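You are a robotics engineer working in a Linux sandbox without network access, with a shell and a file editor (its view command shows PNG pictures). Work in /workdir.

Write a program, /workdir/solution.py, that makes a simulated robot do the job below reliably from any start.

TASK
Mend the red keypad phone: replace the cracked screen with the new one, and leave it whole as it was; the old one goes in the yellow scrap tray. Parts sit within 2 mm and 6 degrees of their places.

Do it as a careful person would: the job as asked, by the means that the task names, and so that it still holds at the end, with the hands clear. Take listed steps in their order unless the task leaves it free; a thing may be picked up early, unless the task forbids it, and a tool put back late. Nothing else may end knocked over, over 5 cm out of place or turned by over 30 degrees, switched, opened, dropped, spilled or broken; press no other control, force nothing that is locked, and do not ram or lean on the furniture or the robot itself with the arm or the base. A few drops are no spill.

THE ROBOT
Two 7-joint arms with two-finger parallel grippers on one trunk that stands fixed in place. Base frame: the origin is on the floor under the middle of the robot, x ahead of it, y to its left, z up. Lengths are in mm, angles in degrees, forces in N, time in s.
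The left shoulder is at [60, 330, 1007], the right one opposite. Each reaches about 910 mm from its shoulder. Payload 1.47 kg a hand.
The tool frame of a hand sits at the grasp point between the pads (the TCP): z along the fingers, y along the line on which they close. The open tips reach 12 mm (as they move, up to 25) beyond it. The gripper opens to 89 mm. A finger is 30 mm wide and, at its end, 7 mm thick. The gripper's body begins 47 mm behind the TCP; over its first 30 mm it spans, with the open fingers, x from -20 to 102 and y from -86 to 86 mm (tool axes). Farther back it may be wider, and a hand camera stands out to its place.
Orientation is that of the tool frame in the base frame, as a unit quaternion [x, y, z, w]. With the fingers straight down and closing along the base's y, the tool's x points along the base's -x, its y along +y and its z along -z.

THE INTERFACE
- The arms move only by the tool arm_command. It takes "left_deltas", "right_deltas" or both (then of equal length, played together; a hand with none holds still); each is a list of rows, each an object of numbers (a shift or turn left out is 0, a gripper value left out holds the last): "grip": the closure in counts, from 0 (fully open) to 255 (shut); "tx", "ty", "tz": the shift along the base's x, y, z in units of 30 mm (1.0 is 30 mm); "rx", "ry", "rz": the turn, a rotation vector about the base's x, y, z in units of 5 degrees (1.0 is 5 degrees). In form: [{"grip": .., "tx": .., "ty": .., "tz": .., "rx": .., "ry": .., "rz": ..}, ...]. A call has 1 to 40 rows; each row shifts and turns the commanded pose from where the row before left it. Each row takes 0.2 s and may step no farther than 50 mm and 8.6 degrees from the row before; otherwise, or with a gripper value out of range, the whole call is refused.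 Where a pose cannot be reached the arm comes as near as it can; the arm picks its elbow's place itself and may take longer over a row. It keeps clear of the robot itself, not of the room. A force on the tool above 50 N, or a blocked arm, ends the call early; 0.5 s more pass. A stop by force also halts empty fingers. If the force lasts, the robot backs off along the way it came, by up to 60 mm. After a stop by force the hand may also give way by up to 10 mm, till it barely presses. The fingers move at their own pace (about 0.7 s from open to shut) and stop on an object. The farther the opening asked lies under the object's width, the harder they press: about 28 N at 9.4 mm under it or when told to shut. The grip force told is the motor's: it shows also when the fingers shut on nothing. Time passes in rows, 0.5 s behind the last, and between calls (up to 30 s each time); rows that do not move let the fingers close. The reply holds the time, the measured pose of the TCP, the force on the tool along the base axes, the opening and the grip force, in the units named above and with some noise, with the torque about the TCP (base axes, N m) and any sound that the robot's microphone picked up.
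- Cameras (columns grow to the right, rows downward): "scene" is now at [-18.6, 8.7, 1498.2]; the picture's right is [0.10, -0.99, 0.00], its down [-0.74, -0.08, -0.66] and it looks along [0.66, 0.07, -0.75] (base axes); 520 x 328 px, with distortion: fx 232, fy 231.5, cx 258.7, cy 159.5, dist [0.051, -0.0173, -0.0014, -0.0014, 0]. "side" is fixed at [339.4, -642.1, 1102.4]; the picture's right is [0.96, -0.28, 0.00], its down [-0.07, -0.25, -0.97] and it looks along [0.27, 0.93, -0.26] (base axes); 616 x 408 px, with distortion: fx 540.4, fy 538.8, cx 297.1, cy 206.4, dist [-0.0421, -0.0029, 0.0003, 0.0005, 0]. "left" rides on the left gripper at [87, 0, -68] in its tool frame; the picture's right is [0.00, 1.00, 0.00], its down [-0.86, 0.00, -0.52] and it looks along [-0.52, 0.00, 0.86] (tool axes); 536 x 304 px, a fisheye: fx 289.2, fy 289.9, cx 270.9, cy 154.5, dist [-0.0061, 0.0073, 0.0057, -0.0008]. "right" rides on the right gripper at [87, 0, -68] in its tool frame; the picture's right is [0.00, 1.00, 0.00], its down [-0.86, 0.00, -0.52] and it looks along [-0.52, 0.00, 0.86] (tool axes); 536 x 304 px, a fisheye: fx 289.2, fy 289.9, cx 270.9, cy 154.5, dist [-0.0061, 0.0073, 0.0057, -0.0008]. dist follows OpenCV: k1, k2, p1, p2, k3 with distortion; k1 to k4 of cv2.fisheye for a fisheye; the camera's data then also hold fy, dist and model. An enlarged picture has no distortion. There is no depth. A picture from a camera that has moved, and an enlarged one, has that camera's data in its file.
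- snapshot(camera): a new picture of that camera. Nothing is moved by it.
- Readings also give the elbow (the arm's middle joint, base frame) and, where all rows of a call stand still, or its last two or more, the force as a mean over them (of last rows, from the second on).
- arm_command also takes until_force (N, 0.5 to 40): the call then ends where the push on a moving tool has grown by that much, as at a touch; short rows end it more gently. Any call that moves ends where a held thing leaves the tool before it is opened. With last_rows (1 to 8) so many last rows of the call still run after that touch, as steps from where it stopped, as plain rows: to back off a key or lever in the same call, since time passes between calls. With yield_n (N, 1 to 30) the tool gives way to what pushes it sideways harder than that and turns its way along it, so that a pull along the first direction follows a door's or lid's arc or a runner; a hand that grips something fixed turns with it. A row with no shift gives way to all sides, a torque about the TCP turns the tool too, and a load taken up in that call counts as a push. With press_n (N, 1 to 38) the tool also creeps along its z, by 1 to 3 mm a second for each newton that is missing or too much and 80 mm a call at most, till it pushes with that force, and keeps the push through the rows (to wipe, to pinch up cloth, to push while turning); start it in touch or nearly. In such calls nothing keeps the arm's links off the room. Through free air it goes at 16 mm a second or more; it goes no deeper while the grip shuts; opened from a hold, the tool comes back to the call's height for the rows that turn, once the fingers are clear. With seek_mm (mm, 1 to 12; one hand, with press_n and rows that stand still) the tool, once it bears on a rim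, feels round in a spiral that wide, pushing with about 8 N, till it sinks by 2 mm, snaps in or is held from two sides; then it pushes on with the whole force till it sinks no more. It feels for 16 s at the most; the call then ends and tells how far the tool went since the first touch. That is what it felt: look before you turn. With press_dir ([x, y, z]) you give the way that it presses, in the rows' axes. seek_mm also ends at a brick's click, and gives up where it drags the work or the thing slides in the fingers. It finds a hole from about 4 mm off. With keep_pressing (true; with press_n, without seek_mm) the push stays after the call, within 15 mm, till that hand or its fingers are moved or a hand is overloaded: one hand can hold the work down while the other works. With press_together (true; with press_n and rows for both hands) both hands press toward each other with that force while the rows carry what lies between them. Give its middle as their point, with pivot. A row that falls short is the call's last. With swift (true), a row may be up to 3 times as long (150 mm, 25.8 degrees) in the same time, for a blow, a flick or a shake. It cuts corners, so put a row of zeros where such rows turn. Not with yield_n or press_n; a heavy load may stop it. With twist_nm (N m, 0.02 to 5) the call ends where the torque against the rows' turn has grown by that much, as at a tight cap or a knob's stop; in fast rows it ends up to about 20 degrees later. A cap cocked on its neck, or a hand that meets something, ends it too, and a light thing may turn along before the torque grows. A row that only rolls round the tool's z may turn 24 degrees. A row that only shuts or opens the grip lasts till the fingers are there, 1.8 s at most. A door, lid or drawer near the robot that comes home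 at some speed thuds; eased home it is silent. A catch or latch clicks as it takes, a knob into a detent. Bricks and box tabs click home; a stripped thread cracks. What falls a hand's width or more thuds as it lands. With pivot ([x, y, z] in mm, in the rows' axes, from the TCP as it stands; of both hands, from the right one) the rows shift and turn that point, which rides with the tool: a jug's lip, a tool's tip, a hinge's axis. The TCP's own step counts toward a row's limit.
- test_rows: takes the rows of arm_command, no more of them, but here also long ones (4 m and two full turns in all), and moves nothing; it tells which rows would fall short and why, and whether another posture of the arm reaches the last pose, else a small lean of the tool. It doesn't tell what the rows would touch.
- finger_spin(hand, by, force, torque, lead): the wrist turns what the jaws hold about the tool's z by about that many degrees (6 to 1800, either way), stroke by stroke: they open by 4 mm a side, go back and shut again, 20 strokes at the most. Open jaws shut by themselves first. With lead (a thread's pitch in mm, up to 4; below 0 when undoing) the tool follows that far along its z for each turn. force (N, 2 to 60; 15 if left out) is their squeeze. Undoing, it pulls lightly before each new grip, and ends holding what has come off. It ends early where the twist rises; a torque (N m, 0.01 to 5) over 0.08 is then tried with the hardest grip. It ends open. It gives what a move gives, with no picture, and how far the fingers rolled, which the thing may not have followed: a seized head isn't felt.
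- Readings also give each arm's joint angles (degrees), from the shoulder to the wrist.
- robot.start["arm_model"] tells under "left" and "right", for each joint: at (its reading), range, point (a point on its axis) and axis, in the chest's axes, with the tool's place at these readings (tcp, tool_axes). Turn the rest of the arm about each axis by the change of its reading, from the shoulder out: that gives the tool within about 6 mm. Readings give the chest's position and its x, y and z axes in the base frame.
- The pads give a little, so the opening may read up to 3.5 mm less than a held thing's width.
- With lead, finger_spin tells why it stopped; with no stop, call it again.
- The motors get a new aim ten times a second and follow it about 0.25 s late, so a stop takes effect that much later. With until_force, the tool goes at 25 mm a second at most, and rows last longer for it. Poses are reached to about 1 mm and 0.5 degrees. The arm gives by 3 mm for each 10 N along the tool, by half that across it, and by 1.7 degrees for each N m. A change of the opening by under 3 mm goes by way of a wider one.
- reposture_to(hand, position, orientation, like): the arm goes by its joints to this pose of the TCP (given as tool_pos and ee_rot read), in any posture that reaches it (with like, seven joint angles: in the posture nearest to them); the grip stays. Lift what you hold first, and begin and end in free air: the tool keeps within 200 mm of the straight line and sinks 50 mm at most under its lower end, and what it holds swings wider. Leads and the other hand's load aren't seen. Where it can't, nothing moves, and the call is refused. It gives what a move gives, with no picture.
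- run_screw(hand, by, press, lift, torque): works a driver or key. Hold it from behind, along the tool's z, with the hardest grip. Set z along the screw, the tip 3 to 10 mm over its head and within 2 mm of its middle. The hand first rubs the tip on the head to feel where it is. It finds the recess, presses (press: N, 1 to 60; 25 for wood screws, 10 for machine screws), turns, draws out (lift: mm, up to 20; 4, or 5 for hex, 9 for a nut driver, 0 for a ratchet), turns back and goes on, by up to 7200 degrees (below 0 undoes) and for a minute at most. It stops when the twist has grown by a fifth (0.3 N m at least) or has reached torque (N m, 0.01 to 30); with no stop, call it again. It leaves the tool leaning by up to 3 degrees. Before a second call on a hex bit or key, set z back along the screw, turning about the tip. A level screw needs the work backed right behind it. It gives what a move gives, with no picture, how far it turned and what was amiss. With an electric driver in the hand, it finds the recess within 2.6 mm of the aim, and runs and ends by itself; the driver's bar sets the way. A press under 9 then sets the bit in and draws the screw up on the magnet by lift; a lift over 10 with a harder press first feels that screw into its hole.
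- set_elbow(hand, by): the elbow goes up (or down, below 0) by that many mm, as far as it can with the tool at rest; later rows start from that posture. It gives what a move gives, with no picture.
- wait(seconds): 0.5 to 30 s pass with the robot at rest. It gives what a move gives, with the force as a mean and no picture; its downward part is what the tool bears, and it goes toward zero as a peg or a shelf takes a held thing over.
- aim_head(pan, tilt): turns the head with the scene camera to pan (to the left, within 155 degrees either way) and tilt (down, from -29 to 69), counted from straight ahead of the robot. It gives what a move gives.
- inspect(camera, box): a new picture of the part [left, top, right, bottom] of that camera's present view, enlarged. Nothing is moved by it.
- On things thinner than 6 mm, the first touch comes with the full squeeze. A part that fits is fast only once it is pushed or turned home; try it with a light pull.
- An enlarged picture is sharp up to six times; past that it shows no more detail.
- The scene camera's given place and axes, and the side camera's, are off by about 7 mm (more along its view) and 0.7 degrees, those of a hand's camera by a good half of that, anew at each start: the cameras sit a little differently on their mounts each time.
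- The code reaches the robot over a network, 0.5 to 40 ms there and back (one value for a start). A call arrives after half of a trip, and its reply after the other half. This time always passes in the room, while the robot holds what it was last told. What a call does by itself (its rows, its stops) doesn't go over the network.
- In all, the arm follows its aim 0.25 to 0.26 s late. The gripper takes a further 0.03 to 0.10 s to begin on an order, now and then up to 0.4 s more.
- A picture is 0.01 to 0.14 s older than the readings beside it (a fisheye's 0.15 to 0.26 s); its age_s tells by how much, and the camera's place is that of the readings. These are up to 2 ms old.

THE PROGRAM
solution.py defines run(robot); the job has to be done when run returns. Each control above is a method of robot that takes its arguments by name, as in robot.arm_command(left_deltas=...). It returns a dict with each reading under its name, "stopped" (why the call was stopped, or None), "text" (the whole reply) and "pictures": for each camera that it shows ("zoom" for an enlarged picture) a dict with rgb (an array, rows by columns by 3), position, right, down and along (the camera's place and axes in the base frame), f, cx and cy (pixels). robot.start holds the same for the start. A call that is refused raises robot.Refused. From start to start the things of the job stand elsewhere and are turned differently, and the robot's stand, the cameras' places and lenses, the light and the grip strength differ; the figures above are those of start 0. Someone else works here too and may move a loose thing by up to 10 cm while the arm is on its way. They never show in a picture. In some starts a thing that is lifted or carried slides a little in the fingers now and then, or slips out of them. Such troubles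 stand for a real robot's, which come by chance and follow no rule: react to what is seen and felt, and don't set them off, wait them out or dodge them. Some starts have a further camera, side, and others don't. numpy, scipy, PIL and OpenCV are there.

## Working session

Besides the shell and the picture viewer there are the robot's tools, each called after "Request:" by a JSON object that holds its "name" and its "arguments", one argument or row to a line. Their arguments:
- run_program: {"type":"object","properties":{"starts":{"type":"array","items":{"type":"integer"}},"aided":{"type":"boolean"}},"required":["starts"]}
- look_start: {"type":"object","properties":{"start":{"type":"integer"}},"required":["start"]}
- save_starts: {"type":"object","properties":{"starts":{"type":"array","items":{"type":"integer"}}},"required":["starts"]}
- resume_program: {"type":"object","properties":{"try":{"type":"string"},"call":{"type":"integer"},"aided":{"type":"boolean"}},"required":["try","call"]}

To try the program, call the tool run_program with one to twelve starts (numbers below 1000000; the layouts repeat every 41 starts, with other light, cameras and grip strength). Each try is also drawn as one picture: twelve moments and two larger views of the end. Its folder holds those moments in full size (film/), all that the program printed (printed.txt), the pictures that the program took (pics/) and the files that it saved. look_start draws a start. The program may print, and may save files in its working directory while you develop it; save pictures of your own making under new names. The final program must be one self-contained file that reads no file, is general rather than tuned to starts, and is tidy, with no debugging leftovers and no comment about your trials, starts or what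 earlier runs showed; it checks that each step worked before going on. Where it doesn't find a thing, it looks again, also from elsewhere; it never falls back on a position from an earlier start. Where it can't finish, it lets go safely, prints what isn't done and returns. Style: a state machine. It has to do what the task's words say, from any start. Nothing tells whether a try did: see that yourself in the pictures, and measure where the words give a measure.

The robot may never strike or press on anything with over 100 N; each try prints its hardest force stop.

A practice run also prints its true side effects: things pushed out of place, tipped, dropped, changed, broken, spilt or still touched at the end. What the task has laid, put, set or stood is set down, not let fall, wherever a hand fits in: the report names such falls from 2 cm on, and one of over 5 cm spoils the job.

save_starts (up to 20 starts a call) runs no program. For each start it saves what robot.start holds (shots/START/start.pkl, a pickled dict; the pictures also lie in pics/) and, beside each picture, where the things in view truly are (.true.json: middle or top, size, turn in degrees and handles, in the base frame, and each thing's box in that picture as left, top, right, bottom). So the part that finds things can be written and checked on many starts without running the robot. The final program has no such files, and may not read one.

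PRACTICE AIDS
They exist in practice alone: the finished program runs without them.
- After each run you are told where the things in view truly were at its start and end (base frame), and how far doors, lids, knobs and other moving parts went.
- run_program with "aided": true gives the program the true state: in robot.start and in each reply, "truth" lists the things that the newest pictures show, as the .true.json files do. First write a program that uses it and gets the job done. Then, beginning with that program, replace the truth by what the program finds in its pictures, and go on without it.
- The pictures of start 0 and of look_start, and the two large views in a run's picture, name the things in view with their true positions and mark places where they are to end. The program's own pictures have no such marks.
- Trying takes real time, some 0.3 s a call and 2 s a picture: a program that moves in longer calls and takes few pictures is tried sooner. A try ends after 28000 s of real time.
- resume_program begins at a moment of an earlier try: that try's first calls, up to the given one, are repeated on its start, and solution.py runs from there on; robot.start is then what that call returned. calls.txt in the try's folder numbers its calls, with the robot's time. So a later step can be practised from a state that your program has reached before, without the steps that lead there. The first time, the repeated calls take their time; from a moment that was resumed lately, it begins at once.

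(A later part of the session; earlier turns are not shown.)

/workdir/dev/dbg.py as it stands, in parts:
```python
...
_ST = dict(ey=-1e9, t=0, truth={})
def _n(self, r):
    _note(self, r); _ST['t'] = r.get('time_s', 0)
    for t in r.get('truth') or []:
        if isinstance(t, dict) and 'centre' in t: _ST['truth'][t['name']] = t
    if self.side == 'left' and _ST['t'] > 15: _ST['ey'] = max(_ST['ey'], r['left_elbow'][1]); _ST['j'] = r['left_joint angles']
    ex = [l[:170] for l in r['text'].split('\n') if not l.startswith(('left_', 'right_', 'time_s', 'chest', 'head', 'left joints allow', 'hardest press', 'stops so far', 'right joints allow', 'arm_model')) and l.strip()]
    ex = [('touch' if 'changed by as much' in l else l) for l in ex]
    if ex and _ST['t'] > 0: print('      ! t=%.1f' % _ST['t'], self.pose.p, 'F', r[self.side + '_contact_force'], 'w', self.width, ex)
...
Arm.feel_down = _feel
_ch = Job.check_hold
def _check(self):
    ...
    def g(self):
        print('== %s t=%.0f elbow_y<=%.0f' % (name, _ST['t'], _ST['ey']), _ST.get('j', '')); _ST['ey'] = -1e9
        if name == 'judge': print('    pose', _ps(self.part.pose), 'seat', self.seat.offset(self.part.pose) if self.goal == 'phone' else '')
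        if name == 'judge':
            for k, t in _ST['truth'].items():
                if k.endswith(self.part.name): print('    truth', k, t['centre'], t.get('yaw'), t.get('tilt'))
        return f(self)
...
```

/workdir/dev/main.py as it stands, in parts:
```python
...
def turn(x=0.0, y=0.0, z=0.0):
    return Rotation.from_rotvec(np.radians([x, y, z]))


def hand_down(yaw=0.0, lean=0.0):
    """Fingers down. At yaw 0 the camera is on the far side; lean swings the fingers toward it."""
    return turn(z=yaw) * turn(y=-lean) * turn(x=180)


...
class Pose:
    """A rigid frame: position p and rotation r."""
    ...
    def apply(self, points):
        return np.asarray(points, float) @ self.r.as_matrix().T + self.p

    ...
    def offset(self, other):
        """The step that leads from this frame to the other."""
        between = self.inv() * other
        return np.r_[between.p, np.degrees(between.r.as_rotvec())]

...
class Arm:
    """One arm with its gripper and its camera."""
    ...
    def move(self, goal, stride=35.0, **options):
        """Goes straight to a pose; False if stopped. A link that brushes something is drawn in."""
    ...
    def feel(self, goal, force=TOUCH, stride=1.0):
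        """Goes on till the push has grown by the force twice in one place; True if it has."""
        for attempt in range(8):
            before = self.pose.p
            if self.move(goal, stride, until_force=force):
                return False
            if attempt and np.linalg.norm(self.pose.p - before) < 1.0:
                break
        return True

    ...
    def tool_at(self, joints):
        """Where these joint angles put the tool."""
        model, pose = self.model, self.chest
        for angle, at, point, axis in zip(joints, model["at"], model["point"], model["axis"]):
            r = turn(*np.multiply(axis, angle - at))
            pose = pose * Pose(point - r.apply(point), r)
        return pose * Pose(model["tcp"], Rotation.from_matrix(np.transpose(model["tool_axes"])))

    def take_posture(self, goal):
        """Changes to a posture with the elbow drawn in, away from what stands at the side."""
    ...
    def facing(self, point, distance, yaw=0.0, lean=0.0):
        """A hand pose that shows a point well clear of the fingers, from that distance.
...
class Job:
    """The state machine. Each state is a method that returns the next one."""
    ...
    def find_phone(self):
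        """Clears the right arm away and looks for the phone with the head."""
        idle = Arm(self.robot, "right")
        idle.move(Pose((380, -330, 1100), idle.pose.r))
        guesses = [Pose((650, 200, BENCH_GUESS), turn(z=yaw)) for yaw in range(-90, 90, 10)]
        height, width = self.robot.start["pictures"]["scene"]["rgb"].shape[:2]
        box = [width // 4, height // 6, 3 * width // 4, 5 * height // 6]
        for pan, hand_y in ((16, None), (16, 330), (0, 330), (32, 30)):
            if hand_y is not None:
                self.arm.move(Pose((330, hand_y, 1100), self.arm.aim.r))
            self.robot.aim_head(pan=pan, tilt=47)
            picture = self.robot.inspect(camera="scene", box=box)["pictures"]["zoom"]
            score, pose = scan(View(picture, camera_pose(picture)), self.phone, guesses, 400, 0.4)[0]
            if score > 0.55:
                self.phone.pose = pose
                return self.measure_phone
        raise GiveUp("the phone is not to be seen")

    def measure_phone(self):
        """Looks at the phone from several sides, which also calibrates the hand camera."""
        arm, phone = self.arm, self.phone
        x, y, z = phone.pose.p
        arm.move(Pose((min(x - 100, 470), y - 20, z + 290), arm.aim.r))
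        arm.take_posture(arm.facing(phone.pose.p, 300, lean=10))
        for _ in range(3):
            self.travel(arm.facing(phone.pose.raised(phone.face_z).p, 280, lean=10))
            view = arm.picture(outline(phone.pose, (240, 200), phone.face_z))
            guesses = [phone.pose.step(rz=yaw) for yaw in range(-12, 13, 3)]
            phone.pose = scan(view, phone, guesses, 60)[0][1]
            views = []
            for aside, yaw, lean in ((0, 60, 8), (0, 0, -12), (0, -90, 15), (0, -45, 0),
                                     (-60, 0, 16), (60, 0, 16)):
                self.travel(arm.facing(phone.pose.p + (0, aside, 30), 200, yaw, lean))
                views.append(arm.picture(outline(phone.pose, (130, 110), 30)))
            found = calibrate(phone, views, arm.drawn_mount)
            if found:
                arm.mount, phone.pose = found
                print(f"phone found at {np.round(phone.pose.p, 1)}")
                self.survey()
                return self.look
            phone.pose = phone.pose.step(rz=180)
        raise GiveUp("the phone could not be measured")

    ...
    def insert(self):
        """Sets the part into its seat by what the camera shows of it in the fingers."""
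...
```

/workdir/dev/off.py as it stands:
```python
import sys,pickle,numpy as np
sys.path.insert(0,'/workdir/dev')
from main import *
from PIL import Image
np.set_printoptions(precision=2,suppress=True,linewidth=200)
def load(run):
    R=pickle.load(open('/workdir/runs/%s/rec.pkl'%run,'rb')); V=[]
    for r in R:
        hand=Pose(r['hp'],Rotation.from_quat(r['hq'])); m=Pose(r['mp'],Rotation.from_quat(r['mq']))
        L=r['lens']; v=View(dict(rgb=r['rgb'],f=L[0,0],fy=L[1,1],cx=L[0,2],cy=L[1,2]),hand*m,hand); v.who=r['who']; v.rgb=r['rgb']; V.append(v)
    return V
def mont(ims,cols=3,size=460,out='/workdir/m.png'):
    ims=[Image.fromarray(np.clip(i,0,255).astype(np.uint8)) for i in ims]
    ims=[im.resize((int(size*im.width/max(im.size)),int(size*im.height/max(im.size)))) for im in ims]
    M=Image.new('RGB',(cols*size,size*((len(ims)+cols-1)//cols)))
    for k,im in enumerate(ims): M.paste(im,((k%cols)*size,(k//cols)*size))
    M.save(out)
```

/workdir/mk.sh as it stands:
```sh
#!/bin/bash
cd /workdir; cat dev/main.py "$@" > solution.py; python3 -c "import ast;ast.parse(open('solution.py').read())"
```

View /workdir/runs/023_start0/film.png

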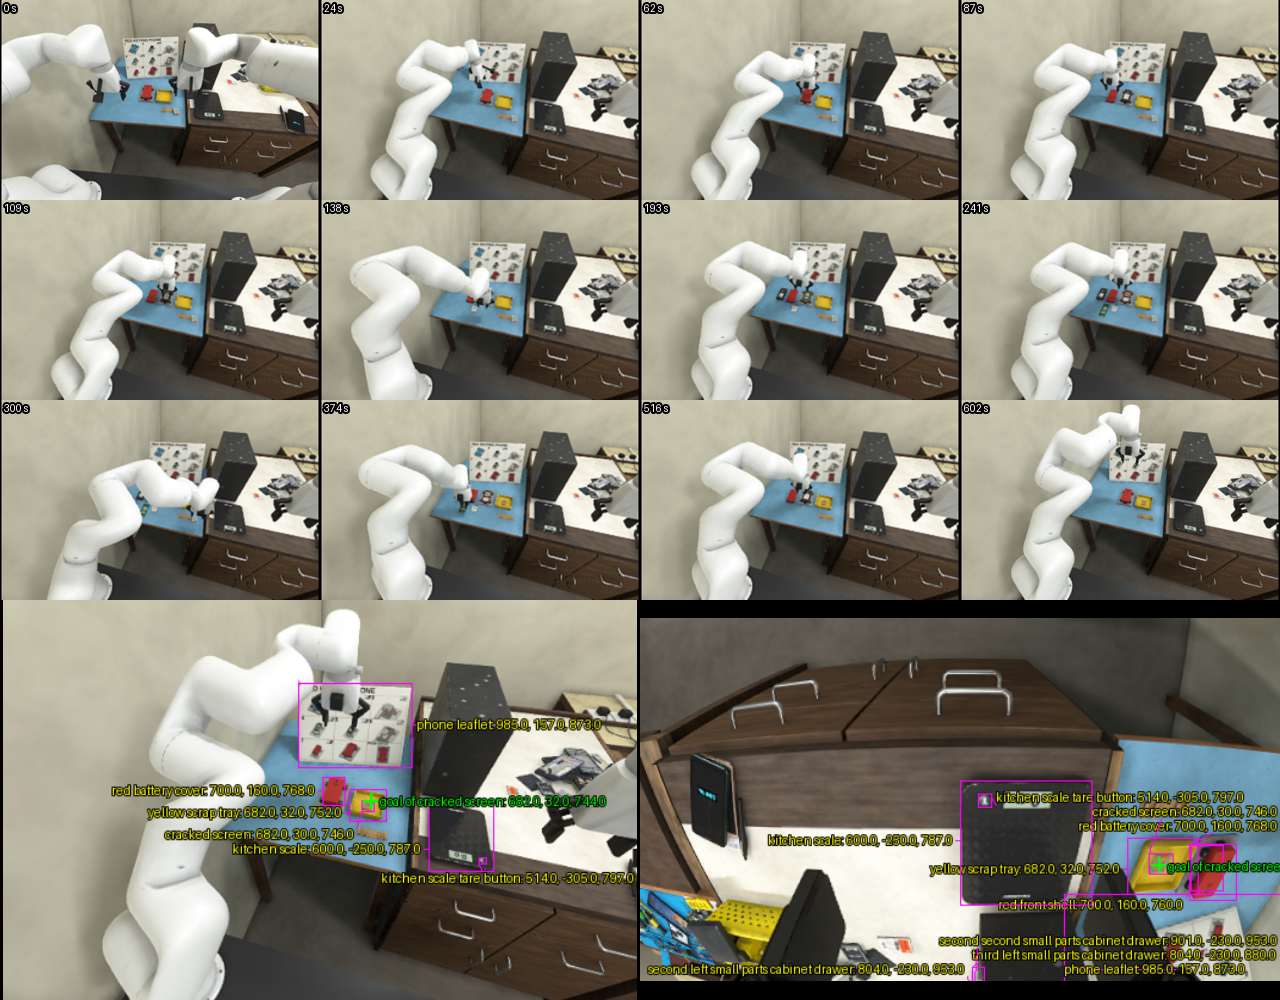

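```bash
cd /workdir; grep -B14 -A22 "did not take hold" runs/023_start12/printed.txt | cut -c1-200; echo ....; grep -B6 -A16 "slipped out" runs/023_start0/printed.txt | cut -c1-200;  echo ....; grep "^==" runs/023_start5/printed.txt | awk '{split($4,a,"<="); if (a[2]>325) print}'; grep -A9 "== scrap" runs/023_start*/printed.txt | cut -c1-220; python3 - <<'E'
import sys,pickle,json,glob; sys.path.insert(0,'/workdir/dev')
from off import *
for st in range(20):
    s=pickle.load(open('/workdir/shots/%d/start.pkl'%st,'rb'))
    print(st,s['left_tool_pos'],s['left_ee_rot'],s['left_joint angles'],s['left_elbow'],s['right_tool_pos'],s['chest position'])
E
```

```text
    pose [734.26 450.1  740.72] r[-0.13 -0.53  0.12] seat 
    truth black inner frame [734.0, 450.0, 748.0] -90.0 0
inner frame: on the bench
== look t=169 elbow_y<=-1000000000 [10.9, 34.5, -18.4, 93.2, 16.1, 44.5, -14.3]
== learn t=169 elbow_y<=-1000000000 [10.9, 34.5, -18.4, 93.2, 16.1, 44.5, -14.3]
    learnt board 12 [4.9 4.9 4.9 4.9 4.9 4.9 1.6 1.6 1.6 1.6 1.6 1.6]
== judge t=176 elbow_y<=280 [24.0, 38.1, -18.6, 85.1, 13.1, 48.9, 2.1]
    pose [750.06 260.1  762.3 ] r[0.   0.   0.11] seat 
    truth green keypad board [750.0, 261.0, 764.0] -90.0 0
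== grasp t=176 elbow_y<=-1000000000 [24.0, 38.1, -18.6, 85.1, 13.1, 48.9, 2.1]
    fit grasp 4 [37, 36, 35, 38] [750.01 260.07 761.98] r[-0.03  0.14  0.11] d [-0.05 -0.03 -0.33 -0.03  0.14 -0.01]
    aligned [ 0.1  -0.3   0.21  0.03 -0.21 -0.24]
      ! t=187.4 [756.4 258.2 787.8] F [-0.7, 0.0, -0.8] w 34.3 ['touch']
    fit grasp 1 [39] [750.17 259.89 762.37] r[0.02 0.08 0.06] d [ 0.16 -0.18  0.39  0.05 -0.05 -0.05]
board: the fingers did not take hold
== look t=192 elbow_y<=283 [13.4, 59.4, -15.5, 52.3, 14.1, 69.8, 0.4]
    scan locate board 0.99 [750.02 259.18 761.98] r[0.   0.   0.11]
    scan locate board 0.99 [750.02 259.22 761.98] r[0.   0.   0.11]
    fit locate 1 [40] [750.06 259.02 762.23] r[-0.05  0.06  0.02] d [ 0.04 -0.21  0.25 -0.05  0.06 -0.08]
    fit locate 2 [40, 41] [750.12 258.98 762.41] r[-0.05  0.02  0.01] d [ 0.06 -0.04  0.18  0.   -0.05 -0.01]
== judge t=198 elbow_y<=284 [16.8, 36.4, -17.7, 88.0, 13.4, 47.6, -5.1]
    pose [750.12 258.98 762.41] r[-0.05  0.02  0.01] seat 
    truth green keypad board [750.0, 259.0, 764.0] -90.0 0
== grasp t=198 elbow_y<=-1000000000 [16.8, 36.4, -17.7, 88.0, 13.4, 47.6, -5.1]
    fit grasp 3 [40, 41, 42] [750.13 258.96 762.43] r[-0.    0.03  0.01] d [ 0.   -0.02  0.03  0.05  0.02 -0.01]
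    aligned [ 0.55 -0.34 -0.82 -0.11  0.03  0.12]
    fit grasp 1 [43] [749.99 258.84 762.48] r[ 0.02  0.05 -0.02] d [-0.14 -0.12  0.04  0.02  0.01 -0.03]
== lift t=214 elbow_y<=284 [12.4, 63.5, -14.2, 49.6, 13.7, 68.2, 0.7]
    fit check_hold 1 [44] [749.97 259.3  775.  ] r[-0.06  0.09 -0.02] d [-0.64 -0.68  0.76  0.03  0.11  0.06]
    hold [ 0.59 -0.68  0.73 -0.03  0.11  0.06] w 26.1 gf 19.4 seat 
== set_down t=216 elbow_y<=282 [12.3, 62.4, -14.2, 49.4, 13.6, 69.4, 0.7]
    fit check_hold 1 [45] [598.36 385.8  775.6 ] r[-0.06  0.08 -0.03] d [-0.02  0.   -0.01  0.01 -0.01 -0.  ]
    hold [ 0.61 -0.68  0.73 -0.04  0.11  0.06] w 26.1 gf 18.7 seat 
    feel 30.3 F3.5 went 33.1 False
      ! t=226.2 [611.4 384.4 766.6] F [0.0, -0.7, -0.2] w 26.1 ['touch']
      ! t=227.3 [610.8 383.2 766.6] F [0.3, -0.2, -0.1] w 26.1 ['touch']
      ! t=228.6 [611.2 383.4 766.6] F [1.1, -0.3, 0.5] w 26.1 ['touch']
....
    fit grasp 3 [93, 94, 95] [684.42 266.92 740.08] r[-0.2  -0.35  0.27] d [ 0.07  0.23 -0.38  0.47 -0.13 -0.01]
    aligned [ 0.08 -0.32 -0.22  0.2   0.22  0.04]
    fit grasp 1 [96] [684.45 266.87 740.15] r[-0.04 -0.25  0.24] d [ 0.04 -0.05  0.07  0.16  0.1  -0.03]
== lift t=532 elbow_y<=272 [18.8, 45.4, -16.7, 87.2, 15.6, 49.1, -3.1]
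      ! t=535.0 [684.1 267.8 788.3] F [0.9, -0.1, 1.5] w 48.7 ['stopped in row 12 (left hand): the held thing left the tool; the commanded pose is now the measured one']
== recover t=535 elbow_y<=268 [19.0, 43.2, -17.1, 87.0, 14.8, 51.5, -2.7]
cover: slipped out of the fingers
== look t=536 elbow_y<=270 [19.2, 41.3, -17.5, 86.7, 14.2, 53.6, -2.3]
    scan locate cover 0.99 [684.43 266.34 739.9 ] r[0.   0.   0.23]
    scan locate cover 0.99 [684.44 266.34 739.9 ] r[0.   0.   0.23]
    fit locate 1 [97] [684.55 266.32 740.29] r[-0.24 -0.37  0.14] d [ 0.11 -0.02  0.39 -0.24 -0.37 -0.09]
    fit locate 2 [97, 98] [684.51 266.41 739.43] r[ 0.08 -0.49  0.13] d [-0.04  0.1  -0.86  0.31 -0.13 -0.01]
== judge t=542 elbow_y<=276 [30.6, 28.1, -18.6, 102.6, 9.1, 41.3, 8.5]
    pose [684.51 266.41 739.43] r[ 0.08 -0.49  0.13] seat [-15.03 106.57 -19.48   0.08  -0.49  -0.04]
    truth red battery cover [685.0, 266.0, 749.0] -90.0 0
== grasp t=542 elbow_y<=-1000000000 [30.6, 28.1, -18.6, 102.6, 9.1, 41.3, 8.5]
    fit grasp 3 [97, 98, 99] [684.4  266.15 740.05] r[-0.18 -0.1   0.16] d [-0.11 -0.25  0.63 -0.26  0.39  0.04]
    aligned [-0.31 -0.6   0.05  0.07  0.02  0.05]
    fit grasp 1 [100] [684.56 266.27 740.1 ] r[-0.13 -0.1   0.11] d [ 0.16  0.11  0.05  0.05 -0.   -0.05]
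== lift t=561 elbow_y<=272 [17.4, 45.4, -14.9, 86.6, 14.1, 49.7, -2.3]
    fit check_hold 1 [101] [684.86 266.34 782.45] r[-0.11 -0.13  0.12] d [ 0.5   0.    0.35  0.02 -0.22  0.  ]
    hold [-0.4  -0.01  0.35 -0.02 -0.22  0.  ] w 58.9 gf 25.2 seat [-14.68 106.5   23.55  -0.11  -0.13  -0.05]
== insert t=566 elbow_y<=268 [19.0, 41.7, -17.3, 85.8, 14.2, 54.5, -2.4]
....
== judge t=162 elbow_y<=328 [12.4, 5.8, -5.1, 129.8, 0.1, 42.1, 7.1]
== judge t=205 elbow_y<=331 [15.8, -0.3, 1.4, 136.3, 4.3, 55.4, 14.2]
== judge t=326 elbow_y<=360 [34.7, -0.2, -17.5, 136.5, 4.8, 55.2, 14.1]
== lift t=340 elbow_y<=345 [29.4, 2.8, -21.0, 153.9, 2.9, 23.5, 6.1]
== insert t=344 elbow_y<=334 [28.6, -4.1, -21.2, 153.2, -2.6, 30.6, 10.1]
runs/023_start0/printed.txt:== scrap t=267 elbow_y<=286 [9.6, 51.5, 0.9, 69.5, 17.1, 57.5, -88.7]
runs/023_start0/printed.txt-    fit check_hold 1 [51] [681.09  30.78 772.39] r[0.08 0.11 0.21] d [ 0.02 -0.06  0.04 -0.11 -0.    0.02]
runs/023_start0/printed.txt-    hold [-0.33 -0.06  0.29 -0.03  0.26 -0.  ] w 44.0 gf 24.8 seat 
runs/023_start0/printed.txt-    scan find_tray scrap tray 0.48 [682.29  33.19 739.9 ] r[ 0.    0.   84.17]
runs/023_start0/printed.txt-    feel 23.5 F3.5 went 23.4 False
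runs/023_start0/printed.txt-      ! t=277.1 [681.7  30.2 771. ] F [0.8, 0.7, -0.1] w 44.0 ['touch']
runs/023_start0/printed.txt-      ! t=278.4 [681.8  30.2 771. ] F [0.7, -0.3, 0.8] w 44.0 ['touch']
runs/023_start0/printed.txt-    feel 10.1 F2.5 went 5.1 True
runs/023_start0/printed.txt-== release t=278 elbow_y<=239 [20.0, 53.2, 3.1, 72.4, 15.4, 49.7, -77.6]
runs/023_start0/printed.txt-== look t=281 elbow_y<=240 [19.9, 51.9, 3.1, 72.7, 15.3, 50.6, -77.3]
--
runs/023_start12/printed.txt:== scrap t=270 elbow_y<=324 [1.2, 66.3, -0.2, 42.1, 15.6, 72.0, -93.6]
runs/023_start12/printed.txt-    fit check_hold 1 [55] [741.06 147.22 773.99] r[-0.05 -0.09 -0.04] d [ 0.02 -0.03 -0.03 -0.04 -0.02 -0.02]
runs/023_start12/printed.txt-    hold [-0.1  -0.29 -0.16  0.06 -0.12 -0.21] w 43.9 gf 19.9 seat 
runs/023_start12/printed.txt-    scan find_tray scrap tray 0.50 [736.22 150.84 740.3 ] r[0.   0.   6.11]
runs/023_start12/printed.txt-    feel 24.6 F3.5 went 23.3 False
runs/023_start12/printed.txt-      ! t=279.9 [740.3 148.7 771.8] F [0.6, 0.0, 0.4] w 43.9 ['touch']
runs/023_start12/printed.txt-      ! t=281.1 [741.6 148.7 771.7] F [-0.2, -0.1, 0.1] w 43.9 ['touch']
runs/023_start12/printed.txt-      ! t=282.4 [740.3 148.5 771.8] F [-0.4, 0.0, 0.9] w 43.9 ['touch']
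runs/023_start12/printed.txt-      ! t=283.7 [740.5 148.5 771.8] F [1.4, 0.1, 0.8] w 43.9 ['touch']
runs/023_start12/printed.txt-    feel 11.3 F2.5 went 6.5 True
--
runs/023_start5/printed.txt:== scrap t=240 elbow_y<=258 [29.0, 25.7, -15.8, 113.9, 32.2, 42.0, -99.3]
runs/023_start5/printed.txt-    fit check_hold 1 [51] [556.66  15.39 773.99] r[ 0.11 -0.03  0.37] d [ 0.    0.03 -0.03  0.16 -0.01  0.01]
runs/023_start5/printed.txt-    hold [-1.04  0.24 -0.93 -0.11 -0.28  0.24] w 43.8 gf 24.4 seat 
runs/023_start5/printed.txt-    scan find_tray scrap tray 0.51 [555.04  17.63 739.87] r[ 0.    0.   18.14]
runs/023_start5/printed.txt-    feel 25.0 F3.5 went 25.5 False
runs/023_start5/printed.txt-      ! t=249.5 [557.7  17.3 771.9] F [0.0, 0.3, 0.2] w 43.8 ['touch']
runs/023_start5/printed.txt-      ! t=250.7 [556.7  18.  771.8] F [-0.1, 0.3, 0.6] w 43.8 ['touch']
runs/023_start5/printed.txt-      ! t=251.8 [557.2  17.4 771.9] F [-0.6, -0.4, 1.4] w 43.8 ['touch']
runs/023_start5/printed.txt-    feel 9.5 F2.5 went 4.7 True
runs/023_start5/printed.txt-== release t=252 elbow_y<=211 [40.1, 34.5, -12.1, 105.9, 33.6, 37.3, -86.3]
0 [390.8, 248.0, 1049.0] [0.0, 1.0, 0.0, 0.0] [20.6, -27.2, -5.4, 129.2, -2.5, 78.0, -163.6] [-20.0, 364.5, 1289.2] [456.6, -76.4, 1028.1] [0.1, -0.0, 1007.1]
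1 [532.8, 375.0, 1045.3] [0.0, 1.0, -0.001, 0.0] [-9.3, -0.9, 3.7, 105.1, 0.1, 75.8, 174.4] [104.6, 332.4, 1300.8] [377.8, -103.1, 1072.7] [-0.0, -0.1, 1007.0]
2 [364.5, 285.3, 1088.2] [0.0, 1.0, 0.0, 0.0] [51.8, -39.8, -29.0, 126.1, -18.1, 90.0, -151.3] [-13.9, 462.9, 1261.1] [389.3, -42.5, 1060.5] [-0.1, 0.1, 1007.1]
3 [504.0, 433.1, 1043.3] [0.0, 1.0, 0.0, 0.0] [-53.6, -5.9, 38.6, 109.4, 3.8, 75.3, 163.8] [91.6, 320.2, 1302.6] [461.9, -30.0, 999.4] [0.1, -0.0, 1007.0]
4 [479.2, 235.4, 982.8] [0.0, 1.0, 0.0, 0.0] [56.7, -11.0, -41.3, 123.1, -8.0, 65.4, -160.8] [79.2, 363.0, 1299.7] [447.9, -116.9, 1001.1] [-0.1, 0.1, 1007.2]
5 [490.9, 358.9, 1057.5] [0.0, 1.0, 0.0, 0.0] [-83.7, -28.6, 64.3, 110.8, 25.8, 83.3, 154.2] [94.9, 204.3, 1274.5] [390.2, -34.2, 1051.9] [0.0, 0.0, 1007.1]
6 [382.1, 261.0, 1088.9] [0.0, 1.0, 0.0, 0.0] [34.5, -30.3, -16.4, 123.7, -8.2, 85.6, -159.2] [-16.7, 402.2, 1284.7] [484.3, -129.5, 989.6] [0.2, 0.2, 1006.9]
7 [414.4, 206.5, 1077.7] [0.0, 1.0, 0.0, 0.0] [26.6, -20.2, -6.1, 118.8, -2.1, 81.3, -158.8] [16.3, 355.6, 1298.6] [446.5, -121.6, 1056.2] [0.0, -0.1, 1006.9]
8 [450.1, 283.8, 1003.3] [0.0, 1.0, 0.0, 0.0] [54.5, -22.2, -41.7, 127.0, -15.5, 70.7, -159.8] [44.4, 413.3, 1292.4] [450.6, -105.2, 1016.9] [0.1, 0.1, 1007.0]
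9 [525.2, 369.3, 1043.4] [0.0, 1.0, -0.001, 0.0] [-10.3, -2.4, 5.3, 107.1, 0.3, 75.3, 174.9] [102.4, 333.1, 1303.9] [447.0, -119.7, 1024.2] [0.1, -0.1, 1007.1]
10 [414.2, 336.9, 1031.1] [0.0, 1.0, 0.0, 0.0] [-53.8, -34.5, 41.2, 128.9, 22.3, 79.3, 157.6] [11.2, 199.5, 1270.5] [389.0, -46.2, 1051.0] [0.0, -0.2, 1006.9]
11 [417.2, 325.1, 1024.6] [0.0, 1.0, 0.0, 0.0] [-44.8, -30.7, 36.8, 129.7, 18.4, 76.4, 163.5] [1.5, 227.3, 1279.7] [388.9, -47.1, 1048.3] [-0.1, -0.0, 1006.9]
12 [383.2, 259.8, 1081.4] [0.0, 1.0, 0.0, 0.0] [66.3, -39.3, -37.2, 123.7, -22.5, 89.5, -143.8] [29.7, 484.4, 1259.6] [457.5, -70.1, 979.3] [0.1, 0.1, 1006.7]
13 [401.3, 352.0, 1038.2] [0.0, 1.0, 0.0, 0.0] [-55.7, -37.1, 39.4, 129.6, 22.8, 81.4, 153.9] [6.2, 192.5, 1261.7] [382.4, -84.6, 1066.9] [-0.0, -0.1, 1007.3]
14 [460.2, 343.4, 1019.5] [0.0, 1.0, 0.0, 0.0] [-57.9, -23.7, 47.8, 123.2, 18.1, 74.1, 162.3] [45.9, 237.4, 1288.2] [384.4, -74.1, 1073.2] [-0.0, -0.1, 1007.1]
15 [427.4, 430.8, 1089.1] [0.0, 1.0, 0.0, 0.0] [-75.9, -30.2, 45.5, 114.9, 21.1, 87.5, 144.5] [68.5, 210.0, 1280.2] [529.2, 0.7, 1001.5] [0.0, -0.2, 1006.9]
16 [465.4, 306.7, 985.0] [0.0, 1.0, 0.0, 0.0] [-70.3, -32.3, 62.2, 125.9, 29.7, 72.9, 158.3] [56.6, 185.1, 1266.4] [457.3, -71.5, 1036.4] [-0.1, 0.1, 1007.0]
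17 [405.2, 223.8, 1069.4] [0.0, 1.0, 0.0, 0.0] [25.2, -23.0, -6.5, 122.5, -2.6, 80.4, -160.4] [-1.3, 364.9, 1297.8] [449.8, -108.4, 982.1] [0.0, -0.2, 1007.1]
18 [452.3, 283.8, 993.8] [0.0, 1.0, 0.0, 0.0] [24.1, -15.9, -15.8, 128.3, -4.6, 67.1, -169.3] [39.8, 356.9, 1302.5] [458.3, -64.2, 1043.9] [0.2, -0.0, 1007.2]
19 [451.8, 283.3, 1021.4] [0.0, 1.0, 0.0, 0.0] [29.4, -17.2, -19.9, 124.5, -6.1, 71.8, -167.9] [33.4, 365.1, 1300.2] [449.4, -110.5, 1031.0] [-0.1, 0.0, 1007.0]
```

```bash
cd /workdir; python3 - <<'E'
s=open('dev/main.py').read()
def rep(a,b,n=1):
    global s
    assert s.count(a)==n,(s.count(a),a)
    s=s.replace(a,b)
rep('''        for attempt in range(8):
            before = self.pose.p
            if self.move(goal, stride, until_force=force):
                return False
            if attempt and np.linalg.norm(self.pose.p - before) < 1.0:
                break
''','''        for attempt in range(8):
            before = self.pose
            if self.move(goal, stride, until_force=force):
                return False
            if attempt and before.offset(self.pose)[2] < 0.7:
                break
''')
rep('''        arm.move(Pose((min(x - 100, 470), y - 20, z + 290), arm.aim.r))
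''','')
rep('''        x, y, z = phone.pose.p
        arm.take_posture(arm.facing(phone.pose.p, 300, lean=10))''','''        arm.take_posture(arm.facing(phone.pose.p, 340, lean=10))''')
rep('''        for pan, hand_y in ((16, None), (16, 330), (0, 330), (32, 30)):
            if hand_y is not None:
                self.arm.move(Pose((330, hand_y, 1100), self.arm.aim.r))''','''        for pan, hand_y in ((16, None), (16, 340), (0, 340), (32, -20)):
            if hand_y is not None:
                self.arm.take_posture(Pose((500, hand_y, 1120), hand_down()))''')
open('dev/main.py','w').write(s)
d=open('dev/dbg.py').read()
d=d.replace("_ST['t'] > 15:","_ST['t'] > 4:")
d=d.replace("_ch = Job.check_hold","""_so = Arm.set_opening
def _open(self, o):
    _so(self, o)
    if self.squeeze > 1 or abs(self.width - o) > 2 or sys._getframe(1).f_code.co_name == 'grasp' and o < self.width + 2 and _ST.get('o', 0) - o > 12: print('    opening %.0f -> w %.1f gf %.1f' % (o, self.width, self.squeeze), self.pose.p)
    _ST['o'] = o
Arm.set_opening = _open
_ch = Job.check_hold""")
open('dev/dbg.py','w').write(d)
E
python3 - <<'E'
import sys,pickle,json,glob; sys.path.insert(0,'/workdir/dev')
from off import *
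for st in range(20):
    s=pickle.load(open('/workdir/shots/%d/start.pkl'%st,'rb'))
    T=[t for f in glob.glob('/workdir/shots/%d/pics/*.true.json'%st) for t in json.load(open(f))['things']]
    d={t['name']:t for t in T if 'centre' in t}
    c=d.get('red front shell',d.get('red battery cover',dict(centre=[700,160])))['centre']
    class R:
        start=s
        def reposture_to(self,**k): R.like=np.array(k['like']); return s
    a=Arm(R(),'left'); g=a.facing(np.array([c[0],c[1],740.]),340,lean=10); a.take_posture(g)
    j0=np.array(s['left_joint angles']); P=[];E=[]
    for t in np.linspace(0,1,21):
        q=j0+(R.like-j0)*t; P.append(a.tool_at(q).p)
        m=a.model; pose=a.chest
        for k in range(3):
            r=turn(*np.multiply(m['axis'][k],q[k]-m['at'][k])); pose=pose*Pose(m['point'][k]-r.apply(m['point'][k]),r)
        E.append(pose.apply(m['point'][3]))
    P=np.array(P);E=np.array(E)
    print(st,c[:2],g.p,'zmin %.0f'%P[:,2].min(),'y %.0f..%.0f'%(P[:,1].min(),P[:,1].max()),'elbow y start %.0f max %.0f'%(E[0,1],E[:,1].max()))
E
./mk.sh dev/dbg.py
```

```text
0 [700.0, 160.0] [696.01 161.4  990.46] zmin 990 y 161..249 elbow y start 365 max 365
1 [700.0, 160.0] [695.75 161.06 990.2 ] zmin 990 y 161..376 elbow y start 334 max 335
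2 [600.0, 260.0] [595.8  259.8  990.52] zmin 991 y 249..285 elbow y start 466 max 466
3 [700.0, 260.0] [698.61 260.9  990.71] zmin 991 y 261..433 elbow y start 319 max 352
4 [700.0, 160.0] [695.49 161.2  990.57] zmin 983 y 161..235 elbow y start 363 max 363
5 [550.0, 160.0] [565.59 159.2  990.24] zmin 990 y 159..358 elbow y start 205 max 325
6 [700.0, 210.0] [697.02 211.6  990.53] zmin 991 y 212..261 elbow y start 402 max 402
7 [700.0, 160.0] [695.95 158.8  990.24] zmin 990 y 159..207 elbow y start 358 max 358
8 [700.0, 210.0] [695.64 210.5  990.29] zmin 990 y 211..284 elbow y start 411 max 411
9 [600.0, 160.0] [599.3  159.76 990.83] zmin 991 y 160..369 elbow y start 332 max 332
10 [650.0, 210.0] [648.51 211.4  990.69] zmin 991 y 211..337 elbow y start 202 max 329
11 [700.0, 210.0] [697.46 212.1  990.91] zmin 991 y 212..325 elbow y start 228 max 332
12 [750.0, 260.0] [747.33 258.   990.48] zmin 990 y 228..260 elbow y start 483 max 483
13 [550.0, 160.0] [566.17 161.2  990.51] zmin 991 y 161..352 elbow y start 192 max 329
14 [650.0, 160.0] [648.1  159.3  990.72] zmin 991 y 159..343 elbow y start 237 max 328
15 [600.0, 260.0] [596.31 261.5  990.51] zmin 991 y 262..431 elbow y start 209 max 333
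16 [650.0, 160.0] [647.47 161.6  990.81] zmin 985 y 162..307 elbow y start 187 max 326
17 [700.0, 160.0] [696.21 158.6  990.49] zmin 990 y 159..224 elbow y start 363 max 363
18 [700.0, 160.0] [698.4  159.3  990.77] zmin 991 y 159..284 elbow y start 356 max 356
19 [600.0, 160.0] [598.51 159.1  991.3 ] zmin 991 y 159..283 elbow y start 365 max 365
```

Request:
{"name": "run_program", "arguments": {
  "starts": [1,2,3,4,6,7,8,9,10,13,15,16],
  "aided": true
}}

```text
start 1: the program ran to its end; ended at 563 s after 512 calls; force stops 0; side effects: none; picture: runs/024_start1/film.png
truly, at the start (base frame, mm): new screen middle [520.0, 83.0, 742.0], turned -126.0 degrees; red front shell middle [700.0, 160.0, 760.0], turned -90.0 degrees; red battery cover middle [700.0, 160.0, 768.0], turned -90.0 degrees; yellow scrap tray top [720.0, -5.0, 744.0], turned -90.0 degrees; kitchen scale tare button middle [514.0, -305.0, 797.0], slid to -0.0 (shut 0.0, open 2.0); kitchen scale middle [600.0, -250.0, 787.0], turned -90.0 degrees
truly, at the end (base frame, mm): new screen middle [723.0, 160.0, 759.0], turned -90.0 degrees; red front shell middle [700.0, 160.0, 760.0], turned -90.0 degrees; red battery cover middle [700.0, 160.0, 768.0], turned -90.0 degrees; cracked screen middle [721.0, -8.0, 746.0], turned -90.0 degrees; yellow scrap tray top [720.0, -5.0, 744.0], turned -90.0 degrees; kitchen scale tare button middle [514.0, -305.0, 797.0], slid to -0.0 (shut 0.0, open 2.0); phone leaflet middle [970.0, 139.0, 873.0], turned -94.0 degrees; yellow scrap tray middle [720.0, -5.0, 752.0], turned -90.0 degrees; kitchen scale middle [600.0, -250.0, 787.0], turned -90.0 degrees; third left small parts cabinet drawer middle [804.0, -230.0, 880.0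], slid to 0.0 (shut 0.0, open 125.0)
truly, parts that move: kitchen scale tare button slides from 0 (shut) to 2 (open) mm: -0 at the start, -0 to -0 on the way, -0 at the end; top left drawer slides from 0 (shut) to 280 (open) mm: 0 at the start, 0 to 0 on the way, 0 at the end; lower left drawer slides from 0 (shut) to 280 (open) mm: 0 at the start, 0 to 0 on the way, 0 at the end; third left small parts cabinet drawer slides from 0 (shut) to 125 (open) mm: 0 at the start, 0 to 0 on the way, 0 at the end
   fit grasp 1 [96] [686.26 267.1  740.1 ] r[-0.13 -0.31  0.03] d [ 0.02  0.13 -0.37  0.1   0.16 -0.03]
    opening 49 -> w 59.0 gf 25.4 [686.2 267.3 767.4]
== lift t=520 elbow_y<=242 [27.2, 48.3, -28.2, 86.0, 26.7, 51.8, -9.4]
    fit check_hold 1 [97] [686.36 267.06 783.24] r[ 0.03 -0.16  0.03] d [-0.4  -0.06 -0.95 -0.    0.59 -0.08]
    hold [ 0.12 -0.06 -0.96  0.    0.59 -0.08] w 59.0 gf 25.6 seat [-13.97 107.14  24.29   0.03  -0.16   0.04]
== insert t=526 elbow_y<=238 [28.9, 44.7, -31.0, 85.3, 25.8, 56.5, -8.8]
    fit check_hold 1 [98] [700.02 159.28 783.67] r[ 0.03 -0.06  0.02] d [-0.14  0.02 -0.07 -0.01  0.1  -0.04]
    hold [ 0.21 -0.03 -1.03  0.01  0.69 -0.12] w 59.0 gf 24.9 seat [-0.29 -0.64 24.72  0.03 -0.06  0.03]
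    aligned [-0.12  0.25  0.28 -0.12 -0.12 -0.01]
      ! t=536.8 [700.3 159.8 786.3] F [0.8, -0.8, -1.4] w 59.0 ['heard: snap', 'touch']
      ! t=538.1 [700.3 159.8 786.3] F [0.1, -0.1, 0.3] w 59.0 ['touch']
    feel 18.7 F2.5 went 14.7 True
    fit check_hold 1 [99] [700.01 159.81 758.92] r[ 0.05  0.06 -0.  ] d [-0.12  0.02 -0.05 -0.01  0.14 -0.03]
    hold [ 0.26 -0.01 -1.08  0.02  0.83 -0.15] w 59.0 gf 24.9 seat [-0.3  -0.11 -0.04  0.05  0.06  0.01]
      ! t=541.7 [700.3 159.8 786.2] F [0.6, -0.3, 1.0] w 59.0 ['touch']
      ! t=544.1 [700.3 159.8 786.2] F [0.3, 0.2, 0.6] w 59.0 ['touch']
    feel 12.0 F14.0 went 0.1 True
      ! t=546.2 [700.3 159.8 786.2] F [-0.8, 0.1, 0.1] w 59.0 ['touch']
      ! t=548.7 [700.3 159.8 786.2] F [0.0, -0.2, 0.3] w 59.0 ['touch']
      ! t=551.0 [700.3 159.8 786.2] F [-0.2, 0.6, 0.8] w 59.0 ['touch']
    feel 6.0 F7.0 went 0.0 True
== release t=551 elbow_y<=209 [32.5, 52.7, -26.6, 73.7, 24.6, 58.5, 2.5]
== look t=553 elbow_y<=212 [32.5, 51.7, -26.8, 73.5, 24.1, 59.6, 2.7]
    scan locate cover 1.00 [700.1  159.98 758.82] r[ 0.    0.   -0.03]
    scan locate cover 1.00 [700.18 160.01 758.82] r[ 0.    0.   -0.03]
    fit locate 1 [100] [700.58 159.65 758.91] r[-0.39 -0.42  0.  ] d [ 0.4  -0.36  0.09 -0.39 -0.42  0.04]
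    fit locate 2 [100, 101] [700.54 159.78 758.54] r[-0.26 -0.05  0.07] d [-0.04  0.13 -0.36  0.14  0.36  0.07]
== judge t=560 elbow_y<=231 [39.8, 31.6, -31.4, 99.4, 19.4, 44.6, 0.6]
    pose [700.54 159.78 758.54] r[-0.26 -0.05  0.07] seat [ 0.23 -0.14 -0.41 -0.26 -0.05  0.08]
    truth red battery cover [700.0, 160.0, 768.0] -90.0 0
cover: in the phone
== finish t=560 elbow_y<=-1000000000 [39.8, 31.6, -31.4, 99.4, 19.4, 44.6, 0.6]
the phone is mended
END 563.2 102 real 911 cpu 51

start 2: the program ran to its end; ended at 614 s after 558 calls; force stops 0; side effects: none; picture: runs/024_start2/film.png
truly, at the start (base frame, mm): new screen middle [439.0, 136.0, 749.0], turned -97.0 degrees; red front shell middle [600.0, 260.0, 760.0], turned -90.0 degrees; red battery cover middle [600.0, 260.0, 768.0], turned -90.0 degrees; yellow scrap tray top [620.0, 95.0, 744.0], turned -90.0 degrees; kitchen scale tare button middle [414.0, -205.0, 797.0], slid to -0.0 (shut 0.0, open 2.0); kitchen scale middle [500.0, -150.0, 787.0], turned -90.0 degrees; yellow scrap tray middle [620.0, 95.0, 752.0], turned -90.0 degrees; bottom left small parts cabinet drawer middle [704.0, -130.0, 807.0], slid to 0.0 (shut 0.0, open 125.0)
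truly, at the end (base frame, mm): new screen middle [623.0, 259.0, 759.0], turned -90.0 degrees; red front shell middle [600.0, 260.0, 760.0], turned -90.0 degrees; red battery cover middle [600.0, 260.0, 768.0], turned -90.0 degrees; cracked screen middle [620.0, 93.0, 746.0], turned -90.0 degrees; yellow scrap tray top [620.0, 95.0, 744.0], turned -90.0 degrees; phone leaflet middle [804.0, 258.0, 873.0], turned -92.0 degrees; kitchen scale tare button middle [414.0, -205.0, 797.0], slid to -0.0 (shut 0.0, open 2.0); yellow scrap tray middle [620.0, 95.0, 752.0], turned -90.0 degrees; kitchen scale middle [500.0, -150.0, 787.0], turned -90.0 degrees; top left small parts cabinet drawer middle [704.0, -130.0, 1026.0], slid to 0.0 (shut 0.0, open 125.0); second left small parts cabinet drawer middle [704.0, -130.0, 953.0], slid to 0.0 (shut 0.0, open 125.0); black pen middle [477.0, -588.0, 784.0], turned -17.0 degrees; rose gold phone middle [416.0, -615.0, 783.0], turned -17.0 degrees; third left small parts cabinet drawer middle [704.0, -130.0, 880.0], slid to 0.0 (shut 0.0, open 125.0); dark green phone middle [420.0, -633.0, 790.0], turned -25.0 degrees; second second small parts cabinet drawer middle [801.0, -130.0, 953.0], slid to 0.0 (shut 0.0, open 125.0)
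truly, parts that move: kitchen scale tare button slides from 0 (shut) to 2 (open) mm: -0 at the start, -0 to -0 on the way, -0 at the end; bottom left small parts cabinet drawer slides from 0 (shut) to 125 (open) mm: 0 at the start, 0 to 0 on the way, 0 at the end; top left drawer slides from 0 (shut) to 280 (open) mm: 0 at the start, 0 to 0 on the way, 0 at the end; lower left drawer slides from 0 (shut) to 280 (open) mm: 0 at the start, 0 to 0 on the way, 0 at the end; top left small parts cabinet drawer slides from 0 (shut) to 125 (open) mm: 0 at the start, 0 to 0 on the way, 0 at the end; second left small parts cabinet drawer slides from 0 (shut) to 125 (open) mm: 0 at the start, 0 to 0 on the way, 0 at the end; third left small parts cabinet drawer slides from 0 (shut) to 125 (open) mm: 0 at the start, 0 to 0 on the way, 0 at the end; second second small parts cabinet drawer slides from 0 (shut) to 125 (open) mm: 0 at the start, 0 to 0 on the way, 0 at the end
pening 49 -> w 58.7 gf 24.7 [586.  368.5 765.7]
== lift t=573 elbow_y<=306 [17.4, 30.0, -22.3, 115.4, 17.8, 37.1, -16.3]
    fit check_hold 1 [106] None 
    scan check_hold cover 0.91 [587.51 367.76 778.38] r[ 0.35 -6.62  0.11]
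    fit check_hold 1 [106] [586.42 367.41 784.74] r[ 0.36 -0.51 -0.05] d [-0.35 -0.31  6.44  0.01  6.11 -0.18]
    hold [-0.09  0.05  0.44 -0.02  0.11 -0.18] w 58.7 gf 25.2 seat [-13.54 107.55  25.82   0.36  -0.51  -0.09]
== insert t=578 elbow_y<=299 [19.0, 24.5, -24.3, 114.9, 14.3, 42.6, -13.7]
    fit check_hold 1 [107] [598.83 259.96 784.73] r[0.21 0.06 0.03] d [-0.09 -0.01 -0.   -0.06  0.13 -0.03]
    hold [-0.06  0.06  0.43  0.04  0.23 -0.21] w 58.7 gf 24.6 seat [-1.19  0.09 25.81  0.21  0.06 -0.01]
    aligned [ 0.54  0.01 -0.71  0.07 -0.01  0.01]
      ! t=590.7 [600.1 259.8 784.5] F [0.2, -0.5, -2.2] w 58.7 ['heard: snap', 'touch']
      ! t=592.0 [600.1 259.8 784.5] F [-1.5, 0.5, 0.4] w 58.7 ['touch']
    feel 19.7 F2.5 went 16.0 True
    fit check_hold 1 [108] [600.14 259.96 758.6 ] r[ 0.25 -0.26  0.03] d [-0.06 -0.03 -0.03 -0.03 -0.18 -0.04]
    hold [ 0.08  0.04  0.4   0.07  0.06 -0.25] w 58.7 gf 24.7 seat [ 0.12  0.09 -0.32  0.25 -0.26 -0.  ]
      ! t=595.4 [600.2 259.9 784.4] F [-2.3, -0.5, -0.2] w 58.7 ['touch']
      ! t=597.4 [600.2 259.9 784.4] F [-2.8, -0.2, 0.5] w 58.7 ['touch']
    feel 12.0 F14.0 went 0.1 True
      ! t=598.5 [600.2 259.9 784.4] F [-1.9, -0.5, 1.0] w 58.7 ['touch']
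      ! t=600.1 [600.2 259.9 784.4] F [-0.8, 0.3, 0.8] w 58.7 ['touch']
      ! t=601.6 [600.1 259.9 784.4] F [-1.4, -1.1, 0.3] w 58.7 ['touch']
    feel 6.0 F7.0 went 0.0 True
== release t=602 elbow_y<=269 [25.3, 30.0, -19.3, 110.6, 14.5, 41.6, -2.2]
== look t=604 elbow_y<=266 [25.6, 28.5, -19.7, 110.5, 13.8, 43.0, -1.7]
    scan locate cover 1.00 [599.99 260.18 758.5 ] r[0.  0.  0.1]
    scan locate cover 1.00 [599.92 260.2  758.5 ] r[0.  0.  0.1]
    fit locate 1 [109] [600.27 259.8  758.92] r[-0.74 -0.55  0.03] d [ 0.35 -0.4   0.42 -0.75 -0.55 -0.06]
    fit locate 2 [109, 110] [600.12 260.01 758.71] r[-0.3  -0.21  0.07] d [-0.16  0.21 -0.21  0.45  0.34  0.04]
== judge t=611 elbow_y<=308 [28.7, 8.3, -24.8, 128.2, 4.9, 34.4, 0.7]
    pose [600.12 260.01 758.71] r[-0.3  -0.21  0.07] seat [ 0.09  0.14 -0.21 -0.3  -0.21  0.04]
    truth red battery cover [600.0, 260.0, 768.0] -90.0 0
cover: in the phone
== finish t=611 elbow_y<=-1000000000 [28.7, 8.3, -24.8, 128.2, 4.9, 34.4, 0.7]
the phone is mended
END 614.1 111 real 1045 cpu 55

start 3: the program ran to its end; ended at 834 s after 757 calls; force stops 0; side effects: none; picture: runs/024_start3/film.png
truly, at the start (base frame, mm): new screen middle [561.0, 122.0, 751.0], turned -97.0 degrees; red front shell middle [700.0, 260.0, 760.0], turned -90.0 degrees; red battery cover middle [700.0, 260.0, 768.0], turned -90.0 degrees; yellow scrap tray top [699.0, 103.0, 744.0], turned -173.0 degrees; kitchen scale tare button middle [514.0, -205.0, 797.0], slid to -0.0 (shut 0.0, open 2.0); kitchen scale middle [600.0, -150.0, 787.0], turned -90.0 degrees; yellow scrap tray middle [699.0, 103.0, 752.0], turned -173.0 degrees; top left drawer middle [575.0, -216.0, 649.0], slid to 0.0 (shut 0.0, open 280.0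)
truly, at the end (base frame, mm): new screen middle [723.0, 260.0, 759.0], turned -90.0 degrees; red front shell middle [700.0, 260.0, 760.0], turned -90.0 degrees; red battery cover middle [700.0, 260.0, 768.0], turned -90.0 degrees; cracked screen middle [701.0, 101.0, 746.0], turned -90.0 degrees; yellow scrap tray top [700.0, 103.0, 744.0], turned -173.0 degrees; phone leaflet middle [949.0, 321.0, 873.0], turned -104.0 degrees; yellow scrap tray middle [700.0, 103.0, 752.0], turned -173.0 degrees; kitchen scale tare button middle [514.0, -205.0, 797.0], slid to -0.0 (shut 0.0, open 2.0); second left small parts cabinet drawer middle [804.0, -130.0, 953.0], slid to 0.0 (shut 0.0, open 125.0); kitchen scale middle [600.0, -150.0, 787.0], turned -90.0 degrees; third left small parts cabinet drawer middle [804.0, -130.0, 880.0], slid to 0.0 (shut 0.0, open 125.0); rose gold phone middle [516.0, -615.0, 783.0], turned -17.0 degrees
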